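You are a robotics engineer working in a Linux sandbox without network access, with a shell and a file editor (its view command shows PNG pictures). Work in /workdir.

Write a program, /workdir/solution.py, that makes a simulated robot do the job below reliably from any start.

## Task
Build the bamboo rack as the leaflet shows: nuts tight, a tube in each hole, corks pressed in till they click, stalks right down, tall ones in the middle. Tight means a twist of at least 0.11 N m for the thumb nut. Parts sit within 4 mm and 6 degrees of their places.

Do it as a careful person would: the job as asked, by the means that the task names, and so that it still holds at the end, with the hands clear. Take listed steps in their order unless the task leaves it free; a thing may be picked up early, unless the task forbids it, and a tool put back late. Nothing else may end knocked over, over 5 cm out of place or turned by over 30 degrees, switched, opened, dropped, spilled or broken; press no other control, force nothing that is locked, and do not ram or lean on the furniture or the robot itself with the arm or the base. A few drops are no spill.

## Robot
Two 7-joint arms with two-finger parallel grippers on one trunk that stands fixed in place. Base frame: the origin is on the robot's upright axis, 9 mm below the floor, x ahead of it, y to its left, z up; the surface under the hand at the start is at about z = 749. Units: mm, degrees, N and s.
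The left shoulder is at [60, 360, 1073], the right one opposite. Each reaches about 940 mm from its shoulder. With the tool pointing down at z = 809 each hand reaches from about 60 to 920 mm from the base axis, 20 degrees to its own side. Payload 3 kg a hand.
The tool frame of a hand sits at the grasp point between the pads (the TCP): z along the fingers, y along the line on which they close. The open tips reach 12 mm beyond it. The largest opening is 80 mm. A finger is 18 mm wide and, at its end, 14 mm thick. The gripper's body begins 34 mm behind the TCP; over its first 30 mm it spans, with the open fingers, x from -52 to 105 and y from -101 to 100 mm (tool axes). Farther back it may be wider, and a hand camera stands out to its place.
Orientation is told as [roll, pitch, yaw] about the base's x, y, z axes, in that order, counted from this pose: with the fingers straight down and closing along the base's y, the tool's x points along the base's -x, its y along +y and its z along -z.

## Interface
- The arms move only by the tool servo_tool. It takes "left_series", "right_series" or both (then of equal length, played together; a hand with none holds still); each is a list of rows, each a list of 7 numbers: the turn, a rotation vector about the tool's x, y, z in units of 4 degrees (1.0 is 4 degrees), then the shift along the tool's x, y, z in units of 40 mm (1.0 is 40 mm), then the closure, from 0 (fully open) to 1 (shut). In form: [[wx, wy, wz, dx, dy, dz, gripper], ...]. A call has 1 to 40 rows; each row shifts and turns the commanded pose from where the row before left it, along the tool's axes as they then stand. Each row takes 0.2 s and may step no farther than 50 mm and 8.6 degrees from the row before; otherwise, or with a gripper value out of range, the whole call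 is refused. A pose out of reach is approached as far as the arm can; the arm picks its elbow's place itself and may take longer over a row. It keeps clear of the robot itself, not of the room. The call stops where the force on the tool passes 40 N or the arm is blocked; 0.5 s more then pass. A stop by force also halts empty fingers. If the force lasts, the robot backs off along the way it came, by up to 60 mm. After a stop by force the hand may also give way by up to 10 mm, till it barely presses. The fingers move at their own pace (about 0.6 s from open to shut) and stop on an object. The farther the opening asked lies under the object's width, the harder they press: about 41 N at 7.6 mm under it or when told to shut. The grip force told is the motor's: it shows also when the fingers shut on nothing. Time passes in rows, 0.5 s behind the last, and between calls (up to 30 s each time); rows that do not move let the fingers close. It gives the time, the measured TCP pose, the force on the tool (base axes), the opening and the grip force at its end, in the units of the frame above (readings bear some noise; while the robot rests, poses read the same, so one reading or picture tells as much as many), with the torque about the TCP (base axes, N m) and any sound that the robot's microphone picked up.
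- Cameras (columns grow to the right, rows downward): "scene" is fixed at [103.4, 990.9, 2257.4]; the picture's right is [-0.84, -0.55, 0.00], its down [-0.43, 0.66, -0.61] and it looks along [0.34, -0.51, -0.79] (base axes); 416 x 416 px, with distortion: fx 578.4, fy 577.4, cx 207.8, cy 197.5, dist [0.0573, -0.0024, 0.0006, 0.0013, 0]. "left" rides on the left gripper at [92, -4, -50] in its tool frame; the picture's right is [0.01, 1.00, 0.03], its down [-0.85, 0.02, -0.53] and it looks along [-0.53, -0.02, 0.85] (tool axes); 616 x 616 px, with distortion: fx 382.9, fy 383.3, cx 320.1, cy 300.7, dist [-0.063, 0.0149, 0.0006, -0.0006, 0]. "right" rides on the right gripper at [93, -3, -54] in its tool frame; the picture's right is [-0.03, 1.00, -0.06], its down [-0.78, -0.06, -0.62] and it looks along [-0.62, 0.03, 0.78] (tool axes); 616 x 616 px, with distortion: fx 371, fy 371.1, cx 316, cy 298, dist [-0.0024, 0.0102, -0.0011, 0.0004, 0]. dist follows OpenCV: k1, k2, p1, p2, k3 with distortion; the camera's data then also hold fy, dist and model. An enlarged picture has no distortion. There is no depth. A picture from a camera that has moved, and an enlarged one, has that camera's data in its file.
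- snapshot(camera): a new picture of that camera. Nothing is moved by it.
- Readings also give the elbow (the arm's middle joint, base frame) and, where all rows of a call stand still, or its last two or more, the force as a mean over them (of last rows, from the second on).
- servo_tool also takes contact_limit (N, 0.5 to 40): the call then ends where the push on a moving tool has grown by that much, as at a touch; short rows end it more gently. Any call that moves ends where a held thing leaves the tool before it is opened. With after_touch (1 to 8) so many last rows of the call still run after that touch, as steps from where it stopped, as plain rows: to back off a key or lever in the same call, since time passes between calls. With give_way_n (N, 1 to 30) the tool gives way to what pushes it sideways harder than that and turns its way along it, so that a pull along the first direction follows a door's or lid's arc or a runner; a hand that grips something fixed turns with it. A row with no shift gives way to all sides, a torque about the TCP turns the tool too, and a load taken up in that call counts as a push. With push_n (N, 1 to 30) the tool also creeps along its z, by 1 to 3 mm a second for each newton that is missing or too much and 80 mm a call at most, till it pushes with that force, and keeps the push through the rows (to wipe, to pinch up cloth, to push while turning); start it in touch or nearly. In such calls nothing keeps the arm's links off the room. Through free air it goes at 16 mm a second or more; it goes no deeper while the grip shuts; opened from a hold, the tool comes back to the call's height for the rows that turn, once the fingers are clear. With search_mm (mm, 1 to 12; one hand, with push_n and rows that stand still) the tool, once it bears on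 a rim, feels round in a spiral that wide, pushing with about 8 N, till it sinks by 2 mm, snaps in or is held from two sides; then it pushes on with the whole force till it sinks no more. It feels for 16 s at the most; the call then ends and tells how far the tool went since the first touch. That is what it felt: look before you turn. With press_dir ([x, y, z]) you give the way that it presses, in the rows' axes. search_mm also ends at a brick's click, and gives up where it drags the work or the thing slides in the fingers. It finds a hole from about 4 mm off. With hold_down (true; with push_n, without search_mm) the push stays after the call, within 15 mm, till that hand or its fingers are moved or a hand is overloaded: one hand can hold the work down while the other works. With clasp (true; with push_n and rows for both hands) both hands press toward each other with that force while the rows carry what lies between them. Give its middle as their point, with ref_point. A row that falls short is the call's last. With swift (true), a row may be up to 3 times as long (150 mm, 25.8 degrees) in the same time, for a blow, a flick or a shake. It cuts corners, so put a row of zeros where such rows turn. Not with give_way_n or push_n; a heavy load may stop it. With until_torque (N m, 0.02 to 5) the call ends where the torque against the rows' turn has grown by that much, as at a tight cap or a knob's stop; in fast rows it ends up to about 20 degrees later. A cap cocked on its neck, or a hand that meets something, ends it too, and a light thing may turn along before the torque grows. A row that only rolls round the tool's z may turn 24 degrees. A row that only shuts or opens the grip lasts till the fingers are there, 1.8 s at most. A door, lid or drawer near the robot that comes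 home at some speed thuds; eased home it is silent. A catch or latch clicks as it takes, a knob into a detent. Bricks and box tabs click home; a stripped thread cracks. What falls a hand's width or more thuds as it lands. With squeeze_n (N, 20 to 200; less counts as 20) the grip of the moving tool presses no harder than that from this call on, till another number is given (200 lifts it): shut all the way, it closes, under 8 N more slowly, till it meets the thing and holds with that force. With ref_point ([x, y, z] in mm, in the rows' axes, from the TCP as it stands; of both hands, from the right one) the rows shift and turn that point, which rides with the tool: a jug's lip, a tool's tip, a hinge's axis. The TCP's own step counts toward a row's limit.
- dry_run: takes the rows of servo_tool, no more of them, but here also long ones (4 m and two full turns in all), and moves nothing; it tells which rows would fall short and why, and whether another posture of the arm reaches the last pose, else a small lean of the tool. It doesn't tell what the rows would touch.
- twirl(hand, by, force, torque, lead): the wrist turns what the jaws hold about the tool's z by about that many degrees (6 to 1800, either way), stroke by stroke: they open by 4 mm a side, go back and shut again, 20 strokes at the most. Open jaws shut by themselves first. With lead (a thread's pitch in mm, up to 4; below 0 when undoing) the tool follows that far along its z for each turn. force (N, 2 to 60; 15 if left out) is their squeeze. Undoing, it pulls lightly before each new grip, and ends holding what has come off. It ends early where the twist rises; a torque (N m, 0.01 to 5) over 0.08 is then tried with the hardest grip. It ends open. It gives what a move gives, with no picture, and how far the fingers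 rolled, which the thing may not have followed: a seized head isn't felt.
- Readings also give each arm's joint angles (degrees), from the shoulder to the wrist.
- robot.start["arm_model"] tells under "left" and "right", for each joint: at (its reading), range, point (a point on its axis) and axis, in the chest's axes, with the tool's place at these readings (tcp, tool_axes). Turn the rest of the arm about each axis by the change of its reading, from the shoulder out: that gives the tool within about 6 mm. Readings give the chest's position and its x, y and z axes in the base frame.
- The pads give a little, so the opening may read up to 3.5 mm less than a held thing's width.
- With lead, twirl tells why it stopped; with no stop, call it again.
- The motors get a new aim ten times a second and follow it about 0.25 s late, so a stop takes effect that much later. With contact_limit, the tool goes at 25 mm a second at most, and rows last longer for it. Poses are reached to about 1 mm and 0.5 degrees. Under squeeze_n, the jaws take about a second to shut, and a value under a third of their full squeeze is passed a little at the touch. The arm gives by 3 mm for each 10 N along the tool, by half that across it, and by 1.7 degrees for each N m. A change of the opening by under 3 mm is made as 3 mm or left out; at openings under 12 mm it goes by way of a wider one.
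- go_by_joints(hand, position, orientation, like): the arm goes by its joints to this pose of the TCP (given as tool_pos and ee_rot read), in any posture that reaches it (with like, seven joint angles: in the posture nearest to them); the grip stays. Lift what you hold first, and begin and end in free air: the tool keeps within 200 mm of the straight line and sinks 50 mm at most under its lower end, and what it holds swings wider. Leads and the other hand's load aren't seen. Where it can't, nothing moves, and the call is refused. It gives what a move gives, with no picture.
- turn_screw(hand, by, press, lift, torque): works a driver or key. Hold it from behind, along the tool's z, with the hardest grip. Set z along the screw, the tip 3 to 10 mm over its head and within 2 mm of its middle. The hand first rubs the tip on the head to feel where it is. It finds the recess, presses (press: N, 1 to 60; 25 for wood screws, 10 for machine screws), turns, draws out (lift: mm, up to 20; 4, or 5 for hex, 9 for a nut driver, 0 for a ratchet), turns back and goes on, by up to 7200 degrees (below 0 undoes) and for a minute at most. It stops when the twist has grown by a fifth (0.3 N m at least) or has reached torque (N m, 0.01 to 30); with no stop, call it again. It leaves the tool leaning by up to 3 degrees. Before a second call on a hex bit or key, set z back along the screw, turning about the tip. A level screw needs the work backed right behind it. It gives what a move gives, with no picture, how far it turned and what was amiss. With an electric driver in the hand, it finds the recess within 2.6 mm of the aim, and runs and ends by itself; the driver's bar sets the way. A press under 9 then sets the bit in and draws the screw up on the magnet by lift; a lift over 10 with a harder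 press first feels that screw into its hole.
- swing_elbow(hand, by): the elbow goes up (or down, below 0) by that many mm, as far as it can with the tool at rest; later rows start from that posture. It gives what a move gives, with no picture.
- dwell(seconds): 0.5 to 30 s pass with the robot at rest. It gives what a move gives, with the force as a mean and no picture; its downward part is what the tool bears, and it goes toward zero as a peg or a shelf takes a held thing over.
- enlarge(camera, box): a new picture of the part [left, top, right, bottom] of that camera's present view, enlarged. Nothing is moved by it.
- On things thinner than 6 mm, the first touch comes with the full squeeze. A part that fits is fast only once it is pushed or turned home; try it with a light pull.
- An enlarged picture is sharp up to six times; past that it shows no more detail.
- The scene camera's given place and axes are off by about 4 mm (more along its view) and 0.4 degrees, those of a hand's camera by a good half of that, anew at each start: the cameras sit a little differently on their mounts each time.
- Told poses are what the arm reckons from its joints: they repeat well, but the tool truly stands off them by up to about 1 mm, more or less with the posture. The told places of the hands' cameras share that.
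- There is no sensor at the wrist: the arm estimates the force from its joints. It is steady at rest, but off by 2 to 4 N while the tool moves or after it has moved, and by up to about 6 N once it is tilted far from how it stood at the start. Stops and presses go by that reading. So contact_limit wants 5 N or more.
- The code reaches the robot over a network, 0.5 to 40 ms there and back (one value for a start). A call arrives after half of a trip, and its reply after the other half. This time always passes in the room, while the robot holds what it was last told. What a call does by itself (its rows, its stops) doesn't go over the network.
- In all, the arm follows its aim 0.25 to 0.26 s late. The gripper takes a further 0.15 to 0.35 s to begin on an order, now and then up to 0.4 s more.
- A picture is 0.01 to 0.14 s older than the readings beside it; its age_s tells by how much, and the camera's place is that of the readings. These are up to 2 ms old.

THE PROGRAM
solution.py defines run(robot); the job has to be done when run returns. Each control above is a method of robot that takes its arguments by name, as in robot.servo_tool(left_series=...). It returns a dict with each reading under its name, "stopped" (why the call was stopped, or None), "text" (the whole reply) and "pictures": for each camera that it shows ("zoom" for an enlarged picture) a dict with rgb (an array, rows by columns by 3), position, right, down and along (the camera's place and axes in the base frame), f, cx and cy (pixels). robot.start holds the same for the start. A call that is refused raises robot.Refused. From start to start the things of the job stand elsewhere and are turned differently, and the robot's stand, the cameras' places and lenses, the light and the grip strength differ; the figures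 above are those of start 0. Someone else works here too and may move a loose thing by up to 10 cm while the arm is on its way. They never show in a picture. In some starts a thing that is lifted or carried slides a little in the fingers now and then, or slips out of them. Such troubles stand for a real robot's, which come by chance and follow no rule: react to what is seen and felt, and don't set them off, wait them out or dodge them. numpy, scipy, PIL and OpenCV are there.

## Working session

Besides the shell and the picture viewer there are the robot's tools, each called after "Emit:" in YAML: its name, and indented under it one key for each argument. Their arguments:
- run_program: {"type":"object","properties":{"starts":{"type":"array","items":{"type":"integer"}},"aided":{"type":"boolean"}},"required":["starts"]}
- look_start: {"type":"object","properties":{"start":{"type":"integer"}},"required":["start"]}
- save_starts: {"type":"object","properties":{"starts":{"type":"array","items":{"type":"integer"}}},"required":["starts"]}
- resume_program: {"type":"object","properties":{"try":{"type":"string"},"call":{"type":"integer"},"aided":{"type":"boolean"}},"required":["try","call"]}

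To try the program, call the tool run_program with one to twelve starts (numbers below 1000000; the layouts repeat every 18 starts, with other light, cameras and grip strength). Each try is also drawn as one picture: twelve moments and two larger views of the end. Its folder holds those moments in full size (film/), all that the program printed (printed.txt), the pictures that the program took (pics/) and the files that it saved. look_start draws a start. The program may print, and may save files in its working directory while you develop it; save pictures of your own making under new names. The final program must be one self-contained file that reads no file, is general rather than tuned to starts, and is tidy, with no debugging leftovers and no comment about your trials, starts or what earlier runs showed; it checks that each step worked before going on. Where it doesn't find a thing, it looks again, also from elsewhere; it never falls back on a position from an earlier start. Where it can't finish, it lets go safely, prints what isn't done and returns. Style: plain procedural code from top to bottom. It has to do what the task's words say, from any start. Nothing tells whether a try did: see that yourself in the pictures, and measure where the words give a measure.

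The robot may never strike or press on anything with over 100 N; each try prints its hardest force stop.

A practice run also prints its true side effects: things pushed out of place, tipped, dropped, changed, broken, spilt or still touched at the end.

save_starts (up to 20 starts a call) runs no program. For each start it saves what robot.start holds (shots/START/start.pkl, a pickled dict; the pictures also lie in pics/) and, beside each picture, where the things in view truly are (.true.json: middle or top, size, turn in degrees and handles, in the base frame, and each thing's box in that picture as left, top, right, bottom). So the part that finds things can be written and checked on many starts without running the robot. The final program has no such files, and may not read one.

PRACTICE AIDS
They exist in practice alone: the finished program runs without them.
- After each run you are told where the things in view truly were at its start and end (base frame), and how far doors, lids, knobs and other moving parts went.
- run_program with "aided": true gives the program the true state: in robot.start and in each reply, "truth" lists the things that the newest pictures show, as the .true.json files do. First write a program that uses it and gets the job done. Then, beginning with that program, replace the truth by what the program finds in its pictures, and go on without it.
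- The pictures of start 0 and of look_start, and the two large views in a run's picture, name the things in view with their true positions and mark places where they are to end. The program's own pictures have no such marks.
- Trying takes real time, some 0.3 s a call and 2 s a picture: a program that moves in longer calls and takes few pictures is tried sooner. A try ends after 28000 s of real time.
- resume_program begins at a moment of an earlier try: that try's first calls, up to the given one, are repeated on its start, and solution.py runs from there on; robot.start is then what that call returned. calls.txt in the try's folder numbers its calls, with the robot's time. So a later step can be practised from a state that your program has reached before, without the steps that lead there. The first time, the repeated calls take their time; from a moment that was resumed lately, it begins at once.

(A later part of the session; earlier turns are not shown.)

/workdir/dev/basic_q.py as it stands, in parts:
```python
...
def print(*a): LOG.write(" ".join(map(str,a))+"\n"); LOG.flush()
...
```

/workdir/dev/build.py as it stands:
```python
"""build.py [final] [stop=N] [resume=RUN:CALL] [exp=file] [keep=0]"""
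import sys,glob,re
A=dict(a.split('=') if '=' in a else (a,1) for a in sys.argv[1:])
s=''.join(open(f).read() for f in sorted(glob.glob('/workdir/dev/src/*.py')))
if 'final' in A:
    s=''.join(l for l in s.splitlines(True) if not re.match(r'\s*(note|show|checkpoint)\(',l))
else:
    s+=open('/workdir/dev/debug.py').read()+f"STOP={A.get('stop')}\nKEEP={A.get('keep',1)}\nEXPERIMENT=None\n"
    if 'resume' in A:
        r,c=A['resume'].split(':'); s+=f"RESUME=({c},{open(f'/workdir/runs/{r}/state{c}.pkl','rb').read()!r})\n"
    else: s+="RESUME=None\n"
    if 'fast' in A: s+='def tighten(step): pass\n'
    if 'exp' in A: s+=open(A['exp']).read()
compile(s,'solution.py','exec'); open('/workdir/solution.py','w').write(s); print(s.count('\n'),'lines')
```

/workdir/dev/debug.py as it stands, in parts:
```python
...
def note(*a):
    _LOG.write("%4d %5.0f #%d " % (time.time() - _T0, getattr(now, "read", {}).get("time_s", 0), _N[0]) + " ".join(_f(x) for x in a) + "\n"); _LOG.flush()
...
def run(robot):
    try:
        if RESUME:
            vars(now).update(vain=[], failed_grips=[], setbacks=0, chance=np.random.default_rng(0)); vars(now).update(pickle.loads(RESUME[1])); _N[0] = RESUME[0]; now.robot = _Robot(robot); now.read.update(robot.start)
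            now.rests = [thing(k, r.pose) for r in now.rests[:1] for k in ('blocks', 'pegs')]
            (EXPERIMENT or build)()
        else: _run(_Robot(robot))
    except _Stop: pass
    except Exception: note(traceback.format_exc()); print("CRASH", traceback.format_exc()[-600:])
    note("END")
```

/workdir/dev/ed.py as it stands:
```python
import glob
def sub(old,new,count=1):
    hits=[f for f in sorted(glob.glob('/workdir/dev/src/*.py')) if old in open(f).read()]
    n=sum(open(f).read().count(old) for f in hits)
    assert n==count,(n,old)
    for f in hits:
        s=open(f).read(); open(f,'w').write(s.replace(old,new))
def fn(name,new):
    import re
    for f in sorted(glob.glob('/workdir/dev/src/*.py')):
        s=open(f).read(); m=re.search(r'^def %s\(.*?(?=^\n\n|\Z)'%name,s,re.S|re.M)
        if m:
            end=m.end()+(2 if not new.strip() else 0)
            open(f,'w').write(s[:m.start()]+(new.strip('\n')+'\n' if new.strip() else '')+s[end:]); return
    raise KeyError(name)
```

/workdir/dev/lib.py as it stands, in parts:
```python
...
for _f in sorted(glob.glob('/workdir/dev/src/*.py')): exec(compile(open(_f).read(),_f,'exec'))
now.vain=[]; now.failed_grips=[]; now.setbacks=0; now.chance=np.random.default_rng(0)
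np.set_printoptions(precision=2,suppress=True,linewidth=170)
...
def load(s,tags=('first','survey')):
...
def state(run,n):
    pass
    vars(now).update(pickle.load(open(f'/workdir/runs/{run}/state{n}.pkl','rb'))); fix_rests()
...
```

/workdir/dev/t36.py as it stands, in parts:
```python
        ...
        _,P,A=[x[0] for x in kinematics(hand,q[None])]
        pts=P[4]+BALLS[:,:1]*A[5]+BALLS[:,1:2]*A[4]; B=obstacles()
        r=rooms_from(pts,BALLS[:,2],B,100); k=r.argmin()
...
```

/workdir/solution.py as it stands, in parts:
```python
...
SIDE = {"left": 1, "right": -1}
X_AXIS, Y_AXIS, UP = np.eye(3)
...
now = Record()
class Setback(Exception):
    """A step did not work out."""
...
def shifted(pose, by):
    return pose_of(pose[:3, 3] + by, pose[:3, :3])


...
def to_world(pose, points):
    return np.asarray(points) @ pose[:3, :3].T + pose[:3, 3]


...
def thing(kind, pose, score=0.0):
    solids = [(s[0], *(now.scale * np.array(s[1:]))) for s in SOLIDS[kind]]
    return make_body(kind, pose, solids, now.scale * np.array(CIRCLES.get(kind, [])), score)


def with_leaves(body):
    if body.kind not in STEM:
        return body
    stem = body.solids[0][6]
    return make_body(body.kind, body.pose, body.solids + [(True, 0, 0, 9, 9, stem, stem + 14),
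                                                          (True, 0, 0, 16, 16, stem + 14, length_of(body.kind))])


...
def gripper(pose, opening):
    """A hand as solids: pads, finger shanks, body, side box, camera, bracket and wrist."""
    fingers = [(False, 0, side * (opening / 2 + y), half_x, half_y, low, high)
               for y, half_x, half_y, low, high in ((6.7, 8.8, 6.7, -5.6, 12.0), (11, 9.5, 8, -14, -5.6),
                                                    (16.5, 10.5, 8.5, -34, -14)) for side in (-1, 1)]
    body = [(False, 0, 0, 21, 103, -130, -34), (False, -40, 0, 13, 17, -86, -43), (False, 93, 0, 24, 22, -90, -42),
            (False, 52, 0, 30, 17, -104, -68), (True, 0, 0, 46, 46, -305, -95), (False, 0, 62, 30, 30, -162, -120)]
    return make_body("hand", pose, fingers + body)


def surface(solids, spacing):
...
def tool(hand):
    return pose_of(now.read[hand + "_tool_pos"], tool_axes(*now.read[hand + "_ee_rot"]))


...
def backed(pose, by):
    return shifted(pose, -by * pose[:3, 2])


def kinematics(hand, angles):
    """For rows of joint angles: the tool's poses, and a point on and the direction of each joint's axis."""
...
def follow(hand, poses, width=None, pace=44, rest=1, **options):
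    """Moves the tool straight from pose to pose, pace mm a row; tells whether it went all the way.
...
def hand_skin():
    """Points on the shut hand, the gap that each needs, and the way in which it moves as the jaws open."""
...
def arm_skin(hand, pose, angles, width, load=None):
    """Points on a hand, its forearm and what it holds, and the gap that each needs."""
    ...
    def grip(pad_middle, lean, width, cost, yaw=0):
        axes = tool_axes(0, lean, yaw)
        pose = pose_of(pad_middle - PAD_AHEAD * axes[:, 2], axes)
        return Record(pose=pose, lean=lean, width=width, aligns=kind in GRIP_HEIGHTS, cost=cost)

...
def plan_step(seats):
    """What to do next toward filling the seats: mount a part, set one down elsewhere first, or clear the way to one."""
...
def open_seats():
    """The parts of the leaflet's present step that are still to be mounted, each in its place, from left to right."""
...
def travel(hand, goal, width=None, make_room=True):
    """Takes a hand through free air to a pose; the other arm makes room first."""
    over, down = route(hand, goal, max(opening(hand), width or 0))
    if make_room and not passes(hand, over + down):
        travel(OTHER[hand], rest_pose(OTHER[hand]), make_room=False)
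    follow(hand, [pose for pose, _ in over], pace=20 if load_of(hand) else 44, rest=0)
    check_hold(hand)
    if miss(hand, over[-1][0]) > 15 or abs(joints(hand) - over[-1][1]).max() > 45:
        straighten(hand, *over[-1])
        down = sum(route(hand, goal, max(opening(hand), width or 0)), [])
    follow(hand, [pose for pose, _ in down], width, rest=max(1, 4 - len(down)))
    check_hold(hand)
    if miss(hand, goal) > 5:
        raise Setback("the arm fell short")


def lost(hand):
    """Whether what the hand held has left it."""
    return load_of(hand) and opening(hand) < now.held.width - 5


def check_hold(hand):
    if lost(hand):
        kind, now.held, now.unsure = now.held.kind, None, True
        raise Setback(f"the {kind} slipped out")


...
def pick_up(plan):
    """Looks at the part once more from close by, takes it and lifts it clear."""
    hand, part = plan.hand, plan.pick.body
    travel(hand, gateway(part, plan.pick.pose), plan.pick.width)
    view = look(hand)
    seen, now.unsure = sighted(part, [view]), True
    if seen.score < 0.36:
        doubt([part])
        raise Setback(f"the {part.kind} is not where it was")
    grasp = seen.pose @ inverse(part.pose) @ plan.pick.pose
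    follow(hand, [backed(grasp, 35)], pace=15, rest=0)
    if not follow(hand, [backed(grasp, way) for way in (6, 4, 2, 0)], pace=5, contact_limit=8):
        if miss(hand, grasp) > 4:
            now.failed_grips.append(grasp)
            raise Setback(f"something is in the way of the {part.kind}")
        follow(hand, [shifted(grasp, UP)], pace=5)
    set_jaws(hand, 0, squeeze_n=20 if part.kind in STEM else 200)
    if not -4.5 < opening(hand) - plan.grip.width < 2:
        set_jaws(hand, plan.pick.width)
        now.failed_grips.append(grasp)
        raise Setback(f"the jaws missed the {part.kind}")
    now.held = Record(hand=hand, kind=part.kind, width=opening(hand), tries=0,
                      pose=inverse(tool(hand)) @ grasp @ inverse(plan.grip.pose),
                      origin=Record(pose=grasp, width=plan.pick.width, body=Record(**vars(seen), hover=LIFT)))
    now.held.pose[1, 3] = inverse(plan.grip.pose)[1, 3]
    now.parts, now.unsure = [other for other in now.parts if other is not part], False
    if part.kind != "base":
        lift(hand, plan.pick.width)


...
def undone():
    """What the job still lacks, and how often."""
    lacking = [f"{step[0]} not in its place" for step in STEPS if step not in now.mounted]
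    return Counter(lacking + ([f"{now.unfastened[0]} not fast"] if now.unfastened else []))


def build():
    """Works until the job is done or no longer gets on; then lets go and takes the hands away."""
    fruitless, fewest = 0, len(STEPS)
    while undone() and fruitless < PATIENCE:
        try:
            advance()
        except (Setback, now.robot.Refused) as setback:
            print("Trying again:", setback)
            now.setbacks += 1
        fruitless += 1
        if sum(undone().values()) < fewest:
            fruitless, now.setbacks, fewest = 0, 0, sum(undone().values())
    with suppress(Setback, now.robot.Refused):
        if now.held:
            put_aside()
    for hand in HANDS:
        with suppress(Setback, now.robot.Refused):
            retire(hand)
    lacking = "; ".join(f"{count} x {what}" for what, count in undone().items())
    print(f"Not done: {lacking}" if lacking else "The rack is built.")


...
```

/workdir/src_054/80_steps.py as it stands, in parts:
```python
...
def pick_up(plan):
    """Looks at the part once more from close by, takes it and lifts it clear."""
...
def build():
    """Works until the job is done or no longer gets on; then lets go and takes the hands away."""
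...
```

View /workdir/view/m.png

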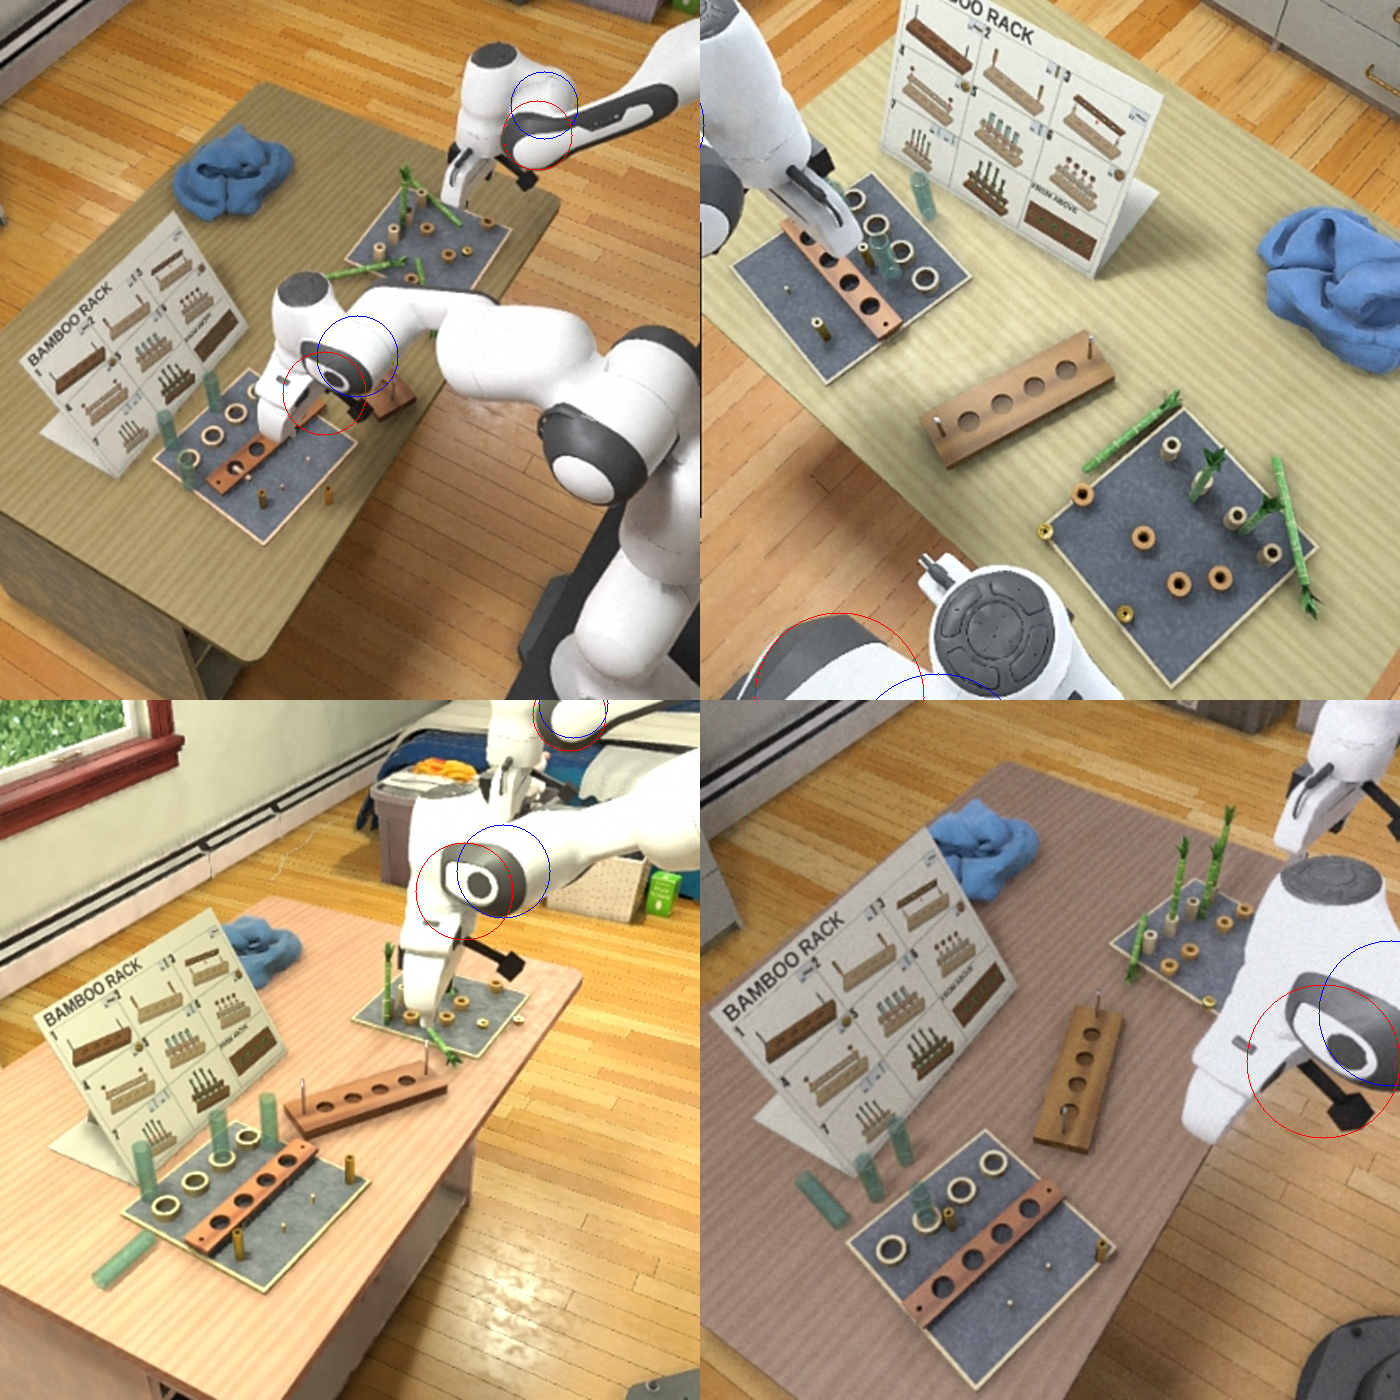

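```bash
cd /workdir/dev; sed -i 's/        pts=P\[4\]+BALLS/        A=-SIDE[hand]*A; pts=P[4]+BALLS/' t36.py; python3 t36.py; grep -n "gripper(\|arm_skin(\|arm_bodies(" src/*.py | cut -c1-170
```

```text
2950
(-8, 'short stalk', 152, -23, 130, '049_start122/d068.pkl', 'pick', 'right', None)
(-4, 'short stalk', 159, -19, 139, '051_start133/d062.pkl', 'pick', 'right', None)
(0, 'cork', 112, -18, 90, '051_start130/d071.pkl', 'pick', 'right', None)
(1, 'short stalk', 153, -14, 131, '051_start140/d062.pkl', 'pick', 'right', None)
(15, 'pegs', 35, -3, 17, '049_start128/d038.pkl', 'pick', 'left', None)
(19, 'tube', 119, 3, 100, '051_start130/d042.pkl', 'pick', 'left', None)
(31, 'tall stalk', 152, 15, 127, '049_start125/d064.pkl', 'pick', 'right', None)
(32, 'short stalk', 222, 7, 197, '049_start128/d066.pkl', 'check', 'right', None)
(34, 'tall stalk', 163, 20, 141, '051_start132/d060.pkl', 'pick', 'right', None)
(34, 'tall stalk', 174, 19, 150, '049_start124/d066.pkl', 'pick', 'right', None)
(34, 'tall stalk', 180, 13, 156, '051_start132/d051.pkl', 'pick', 'right', None)
(35, 'short stalk', 180, 14, 156, '051_start138/d052.pkl', 'pick', 'right', None)
(36, 'short stalk', 180, 15, 156, '049_start120/d050.pkl', 'pick', 'right', None)
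(40, 'base', 118, 19, 100, '049_start125/d006.pkl', 'pick', 'left', None)
(41, 'short stalk', 172, 26, 148, '051_start135/d058.pkl', 'pick', 'right', None)
(41, 'short stalk', 227, 16, 202, '049_start128/d065.pkl', 'align', 'right', 'tall stalk')
(44, 'tall stalk', 162, 30, 137, '051_start137/d064.pkl', 'pick', 'right', None)
(44, 'tall stalk', 164, 30, 140, '049_start127/d064.pkl', 'pick', 'right', None)
(46, 'tall stalk', 160, 32, 135, '049_start119/d070.pkl', 'pick', 'right', None)
(48, 'tube', 155, 30, 133, '051_start132/d039.pkl', 'pick', 'left', None)
(49, 'tall stalk', 251, 24, 226, '049_start120/d058.pkl', 'check', 'right', None)
(51, 'tube', 146, 29, 121, '051_start140/d046.pkl', 'pick', 'right', None)
(56, 'tube', 141, 33, 118, '049_start122/d048.pkl', 'pick', 'right', None)
(59, 'cork', 170, 34, 145, '049_start129/d057.pkl', 'pick', 'left', None)
(64, 'nut', 142, 39, 118, '051_start137/d021.pkl', 'pick', 'left', None)
table
(15, 'pegs', 35, -3, 17, '049_start128/d038.pkl', 'pick', 'left', None)
(100, 'leaflet', 75, 90, 58, '049_start124/d038.pkl', 'pick', 'right', None)
(91, 'mat', 92, 68, 67, '051_start141/d011.pkl', 'align', 'left', 'sleeve')
(98, 'mat', 94, 76, 75, '051_start130/d068.pkl', 'pick', 'right', None)
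(91, 'mat', 98, 70, 77, '049_start124/d037.pkl', 'pick', 'left', None)
(100, 'leaflet', 101, 100, 79, '051_start130/d040.pkl', 'align', 'left', 'tube')
new model rejects 5
src/20_shapes.py:36:def gripper(pose, opening):
src/60_plan.py:43:def arm_bodies(hand, pose, angles):
src/60_plan.py:46:    return [gripper(pose, opening(hand)), forearm]
src/60_plan.py:52:    solids = gripper(np.eye(4), 0.01).solids
src/60_plan.py:60:def arm_skin(hand, pose, angles, width, load=None):
src/60_plan.py:150:        points, gaps = arm_skin(hand, pose, angles, width + play)
src/60_plan.py:366:        if awkward < np.inf and stays_clear(*arm_skin(hand, touch.pose, angles, 0), pull, around):
src/60_plan.py:463:        lack = max([margin - clearance(*arm_skin(hand, pose, angles, width, load), around, margin)
src/70_moves.py:13:    bodies = arm_bodies(other, tool(other), joints(other)) + ([with_leaves(held_part())] if load_of(other) else [])
src/70_moves.py:14:    margin = clearance(*arm_skin(hand, tool(hand), joints(hand), 80, load_of(hand)), bodies, 45) - 8
src/70_moves.py:15:    return all(clearance(*arm_skin(hand, pose, angles, 80, load_of(hand)), bodies, margin) >= margin
src/70_moves.py:65:    hands = [gripper(tool(h), opening(h)) for h in HANDS]
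src/70_moves.py:291:              for body in arm_bodies(other, pose, angles)]
src/70_moves.py:303:        unseen |= hidden(marks, lens.pose[:3, 3], opaque + [worker[0], gripper(poses[k], 80)])
src/70_moves.py:307:        skin = arm_skin(hand, poses[k], angles[k], 80)
src/80_steps.py:192:    around, paths = obstacles() + arm_bodies(OTHER[hand], tool(OTHER[hand]), joints(OTHER[hand])), []
src/80_steps.py:199:        room = clearance(*arm_skin(hand, shifted(path[0], UP * 5), angles, opening(hand)), around, 8)
```

```bash
cd /workdir/dev; cat > _e.py <<'EOF'
from ed import *
fn('arm_skin','''def arm_skin(hand, pose, angles, width, load=None):
    """Points on a hand, in what it holds, in the forearm and in the housing on its side; and the gap that each needs."""
    points, gaps, opens = hand_skin()
    _, (pivots,), (axes,) = kinematics(hand, angles[None])
    forearm = np.linspace(pivots[4], pivots[3], 6)
    housing = forearm[:3] - SIDE[hand] * np.outer((75, 65, 45), axes[5])
    held = np.zeros((0, 3))
    if load:
        held = to_world(load.pose, surface(with_leaves(thing(load.kind, load.pose)).solids, 8))
    points = np.vstack([to_world(pose, np.vstack([points + width * opens, held])), forearm, housing])
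    return points, np.r_[gaps, np.zeros(len(held)), np.repeat((80, 67), (6, 3)) + now.berth]
''')
sub("(False, 0, 62, 30, 30, -162, -120)","(False, 0, 0, 30, 92, -162, -120)")
sub('''def check_hold(hand):
    if lost(hand):
        kind, now.held, now.unsure = now.held.kind, None, True
        raise Setback(f"the {kind} slipped out")
''','''def check_move(hand):
    """Sees that the hand still has its load and that the arm has met nothing; else it lifts off and keeps farther away."""
    if lost(hand):
        kind, now.held, now.unsure = now.held.kind, None, True
        raise Setback(f"the {kind} slipped out")
    if "leant on" in now.read["text"]:
        follow(hand, [shifted(tool(hand), UP * 60)], pace=20)
        now.berth, now.unsure = now.berth + 20, True
        raise Setback("the arm met something")
''')
sub('''    follow(hand, [backed(grasp, 35)], pace=15, rest=0)
    if not follow(hand, [backed(grasp, way) for way in (6, 4, 2, 0)], pace=5, contact_limit=8):
''','''    follow(hand, [backed(grasp, 35)], pace=15, rest=0)
    check_move(hand)
    free = follow(hand, [backed(grasp, way) for way in (6, 4, 2, 0)], pace=5, contact_limit=8)
    check_move(hand)
    if not free:
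''')
sub("fruitless, now.setbacks, fewest = 0, 0, sum(undone().values())","fruitless, now.setbacks, now.berth, fewest = 0, 0, 0, sum(undone().values())")
sub("setbacks=0, chance","setbacks=0, berth=0, chance")
EOF
python3 _e.py; sed -i 's/check_hold(/check_move(/' src/*.py; sed -i 's/now.vain=\[\]; /now.berth=0; now.vain=[]; /' lib.py; sed -i 's/update(vain=\[\], /update(berth=0, vain=[], /' debug.py; python3 build.py final; python3 lint.py; cp ../final_054.py ../solution.py
cat > t37.py <<'EOF'
"""Re-plan the hard checkpoints of logged runs and compare with what was planned then."""
exec(open('lib.py').read())
import re
C=[]
for f in sorted(glob.glob('/workdir/runs/049*/log.txt')+glob.glob('/workdir/runs/051*/log.txt')+glob.glob('/workdir/runs/061*/log.txt')):
    last=0
    for l in open(f):
        if m:=re.search(r'#(\d+) =====',l): last=int(m[1])
        if m:=re.search(r' plan ([a-z ]+) (left|right) lean (\S+).*?pick <\[([^\]]+)\].*?> \S+ (\S+) put .*?> \S+ (\S+) (\S+)',l):
            if m[1] in ('tube','short stalk','tall stalk','cork','sleeve'): C.append((f.split('/')[-2],last,m))
a,b=int(sys.argv[1]),int(sys.argv[2]); same=0
for run,n,m in C[a::b]:
    state(run,n); p=plan_step(open_seats()); old=float(m[5])+float(m[6])
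    if p and abs(p.pick.cost+p.put.cost-old)<0.6 and str(hasattr(p.put.body,'step'))==m[7]: same+=1; continue
    print(run,n,m[1],m[2],m[3],round(old,1),m[7],'->',p and (p.pick.body.kind,p.hand,p.grip.lean,round(p.pick.cost+p.put.cost,1),hasattr(p.put.body,'step')),flush=True)
print('same',same)
EOF
(python3 t37.py 0 2 > /tmp/o0.txt 2>&1 & python3 t37.py 1 2 > /tmp/o1.txt 2>&1; wait); sort /tmp/o0.txt /tmp/o1.txt | sed 's/np.[a-z0-9]*(\([^)]*\))/\1/g'
```

```text
2268 lines
unused ['run'] dups []
build unused set() undefined {'setback'}
blank runs [] def spacing [] long 2
Still running in the background as job /tmp/bash_jobs.1000/9d2fa6fdc62d (pid 12259).
```

```bash
cat /tmp/bash_jobs.1000/9d2fa6fdc62d/stdout | cut -c1-160; cd /workdir/dev; awk 'length>120 && !/note\(/ {print FILENAME": "$0}' src/*.py
```

```text
2268 lines
unused ['run'] dups []
build unused set() undefined {'setback'}
blank runs [] def spacing [] long 2
049_start122 630 tall stalk right 75 36.7 True -> ('tall stalk', 'right', -75, 42.1, False)
049_start128 370 tube left 135 43.8 False -> ('tube', 'left', 135, 45.3, False)
049_start129 489 cork right 0 16.2 True -> ('cork', 'right', -15, 14.6, True)
051_start130 105 sleeve left 0 15.4 True -> ('sleeve', 'left', 30, 14.1, True)
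051_start130 689 short stalk right 110 29.2 False -> ('short stalk', 'right', 110, 32.1, False)
051_start133 551 tall stalk right -60 23.0 True -> ('tall stalk', 'right', -60, 27.0, True)
051_start134 429 cork right 0 19.6 True -> ('cork', 'right', -15, 17.9, True)
051_start140 550 tall stalk right 75 37.9 True -> ('tall stalk', 'right', -75, 42.3, False)
061_start142 630 short stalk right 90 29.0 True -> ('short stalk', 'right', -90, 30.1, False)
061_start143 545 short stalk right -75 26.0 False -> ('short stalk', 'right', -90, 27.9, False)
061_start143 547 short stalk right -75 26.8 False -> ('short stalk', 'right', -90, 29.9, False)
061_start143 549 short stalk right -75 28.1 False -> ('short stalk', 'right', 90, 30.6, False)
061_start143 551 short stalk right -75 28.2 False -> ('short stalk', 'right', 110, 31.2, False)
061_start143 553 short stalk right 90 30.0 False -> ('short stalk', 'right', 90, 30.8, False)
same 179
same 182
src/60_plan.py:     """Points on a hand, in what it holds, in the forearm and in the housing on its side; and the gap that each needs."""
src/70_moves.py:     """Sees that the hand still has its load and that the arm has met nothing; else it lifts off and keeps farther away."""
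```

```bash
cd /workdir/dev; cat > _e.py <<'EOF'
from ed import *
sub("Points on a hand, in what it holds, in the forearm and in the housing on its side; and the gap that each needs.","Points of a hand, its load, the forearm and the housing on its side; and the gap that each needs.")
sub("Sees that the hand still has its load and that the arm has met nothing; else it lifts off and keeps farther away.","Sees that the hand still has its load. An arm that has met something lifts off and keeps a wider berth.")
EOF
python3 _e.py; cat > x8.py <<'EOF'
def EXPERIMENT():
    now.berth = -80
    plan = plan_step(open_seats()); note("bad plan", plan.pick.pose)
    now.berth = 0
    try: pick_up(plan)
    except Setback as e: print("setback", e); note("SETBACK", e)
    build()
EOF
python3 build.py keep=0 resume=061_start143:545 exp=x8.py
```

```text
2370 lines
```

Emit:
resume_program:
  try: "061_start143"
  call: 545

```text
start 143: the program ran to its end; ended at 1448 s after 85 calls; force stops 0; side effects: none; picture: runs/062_start143/film.png
truly, at the start (base frame, mm): rack base middle [759.0, 17.0, 790.0], turned 16.0 degrees; brass sleeve middle [795.0, 460.0, 777.0], turned -60.0 degrees; brass sleeve middle [769.0, 202.0, 769.0], turned -158.0 degrees; tube rail middle [662.0, 331.0, 766.0], turned -107.0 degrees; glass tube middle [726.0, 463.0, 801.0], turned -30.0 degrees; glass tube middle [840.0, 346.0, 793.0], turned 36.0 degrees; glass tube middle [726.0, 268.0, 801.0], turned -172.0 degrees; glass tube middle [820.0, 203.0, 793.0], turned 2.0 degrees; short bamboo stalk middle [798.0, -136.0, 759.0], turned -167.0 degrees; tall bamboo stalk middle [833.0, -217.0, 858.0], turned 35.0 degrees; tall bamboo stalk middle [885.0, -366.0,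 761.0], turned -96.0 degrees; short bamboo stalk middle [863.0, -308.0, 842.0], turned -23.0 degrees; thumb nut middle [635.0, -174.0, 758.0], turned 78.0 degrees; thumb nut middle [715.0, -281.0, 758.0], turned 33.0 degrees; cork middle [743.0, -177.0, 762.0], turned 81.0 degrees; cork middle [771.0, -236.0, 762.0], turned -174.0 degrees
truly, at the end (base frame, mm): rack base middle [655.0, 15.0, 790.0], turned 104.0 degrees; brass sleeve middle [627.0, 127.0, 790.0], turned -114.0 degrees; brass sleeve middle [682.0, -97.0, 790.0], turned 34.0 degrees; tube rail middle [655.0, 15.0, 819.0], turned 104.0 degrees; glass tube middle [650.0, 40.0, 805.0], turned -74.0 degrees; glass tube middle [673.0, -60.0, 805.0], turned 2.0 degrees; glass tube middle [636.0, 89.0, 805.0], turned 168.0 degrees; glass tube middle [660.0, -10.0, 805.0], turned -16.0 degrees; short bamboo stalk middle [674.0, -59.0, 850.0], turned -162.0 degrees; tall bamboo stalk middle [650.0, 39.0, 867.0], turned 75.0 degrees; tall bamboo stalk middle [661.0, -11.0, 867.0], turned -163.0 degrees; short bamboo stalk middle [636.0, 89.0, 850.0], turned -108.0 degrees; thumb nut middle [627.0, 127.0, 830.0], turned 78.0 degrees; thumb nut middle [682.0, -97.0, 830.0], turned 5.0 degrees; cork middle [650.0, 40.0, 856.0], turned 128.0 degrees; cork middle [660.0, -10.0, 856.0], turned -126.0 degrees
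setback the arm met something
The rack is built.
```

```bash
cd /workdir; cp final_054.py solution.py; head -8 runs/062_start143/log.txt | cut -c1-220; grep "plan\|SETBACK\|leant" runs/062_start143/log.txt | cut -c1-220
```

```text
1391  1262 #545 bad plan <[797.7 -137.8 766.2] z[0.05 -0.24 -0.97] x-77>
      1275 #546 . servo r 26 [] -> [794.3 -124.7 943.8] e[-0.5 0 -0.7] F[-1.1 -0.7 0.5] w25.7 
      1276 #547 . servo r 6 [] -> [798 -122.7 830.1] e[3.2 2 10.6] F[-0.3 -1.5 0.6] w25.7 the right forearm leant on something, up to 29 N
      1278 #548 . servo r 5 [] -> [795.1 -124.1 879.9] e[-2.9 -1.4 -10.2] F[-0.6 -0.8 1] w25.7 the right forearm leant on something, up to 29 N
1403  1278 #548 SETBACK the arm met something
1403  1278 #548 ===== [[short stalk 75 16.4]]
      1282 #549 . servo l 16 [] -> [379.1 519 1151.6] e[-0.9 -1 1.6] F[-0.1 -0.6 -0.8] w80.0 
      1283 #550 . servo l 4 [] -> [380.6 519.7 1150.2] e[0.6 -0.3 0.2] F[-0.5 -1.1 -0.8] w80.0 
1391  1262 #545 bad plan <[797.7 -137.8 766.2] z[0.05 -0.24 -0.97] x-77>
      1276 #547 . servo r 6 [] -> [798 -122.7 830.1] e[3.2 2 10.6] F[-0.3 -1.5 0.6] w25.7 the right forearm leant on something, up to 29 N
      1278 #548 . servo r 5 [] -> [795.1 -124.1 879.9] e[-2.9 -1.4 -10.2] F[-0.6 -0.8 1] w25.7 the right forearm leant on something, up to 29 N
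1403  1278 #548 SETBACK the arm met something
1463  1341 #590 plan short stalk right lean 110 [3.01 0 120.5] pick <[784.9 -107.9 763.1] z[0.07 0.38 -0.92] x107> 25.3 10.2 put <[735.6 -292.4 766.7] z[0.2 -0.34 -0.92] x-59> 25.3 17.7 False
1501  1387 #603 plan short stalk right lean 75 [3.09 0 122.4] pick <[736.5 -294.1 766.9] z[-0.1 0.18 -0.98] x-59> 25.3 8.26 put <[675.1 -61.5 883.4] z[-0.62 0.74 -0.26] x130> 25.3 8.91 True
```

```bash
cd /workdir/dev; python3 build.py final; python3 lint.py; cp -r src ../src_063; cp ../solution.py ../final_063.py; diff ../final_054.py ../solution.py | grep -v "check_hold(hand)$\|check_move(hand)$\|^---\|^[0-9]"
```

```text
2268 lines
unused ['run'] dups []
build unused set() undefined {'setback'}
blank runs [] def spacing [] long 0
<             (False, 52, 0, 30, 17, -104, -68), (True, 0, 0, 46, 46, -305, -95), (False, 0, 62, 30, 30, -162, -120)]
>             (False, 52, 0, 30, 17, -104, -68), (True, 0, 0, 46, 46, -305, -95), (False, 0, 0, 30, 92, -162, -120)]
<     """Points on a hand, its forearm and what it holds, and the gap that each needs."""
>     """Points of a hand, its load, the forearm and the housing on its side; and the gap that each needs."""
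<     _, _, _, elbow, wrist, _, _ = kinematics(hand, angles[None])[1][0]
>     _, (pivots,), (axes,) = kinematics(hand, angles[None])
>     forearm = np.linspace(pivots[4], pivots[3], 6)
>     housing = forearm[:3] - SIDE[hand] * np.outer((75, 65, 45), axes[5])
<     points = to_world(pose, np.vstack([points + width * opens, held]))
<     return np.vstack([points, np.linspace(wrist, elbow, 6)]), np.r_[gaps, np.zeros(len(held)), np.full(6, 80)]
>     points = np.vstack([to_world(pose, np.vstack([points + width * opens, held])), forearm, housing])
>     return points, np.r_[gaps, np.zeros(len(held)), np.repeat((80, 67), (6, 3)) + now.berth]
< def check_hold(hand):
> def check_move(hand):
>     """Sees that the hand still has its load. An arm that has met something lifts off and keeps a wider berth."""
>     if "leant on" in now.read["text"]:
>         follow(hand, [shifted(tool(hand), UP * 60)], pace=20)
>         now.berth, now.unsure = now.berth + 20, True
>         raise Setback("the arm met something")
<     if not follow(hand, [backed(grasp, way) for way in (6, 4, 2, 0)], pace=5, contact_limit=8):
>     free = follow(hand, [backed(grasp, way) for way in (6, 4, 2, 0)], pace=5, contact_limit=8)
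>     if not free:
<             fruitless, now.setbacks, fewest = 0, 0, sum(undone().values())
>             fruitless, now.setbacks, now.berth, fewest = 0, 0, 0, sum(undone().values())
<                      vain=[], failed_grips=[], setbacks=0, chance=np.random.default_rng(0))
>                      vain=[], failed_grips=[], setbacks=0, berth=0, chance=np.random.default_rng(0))
```

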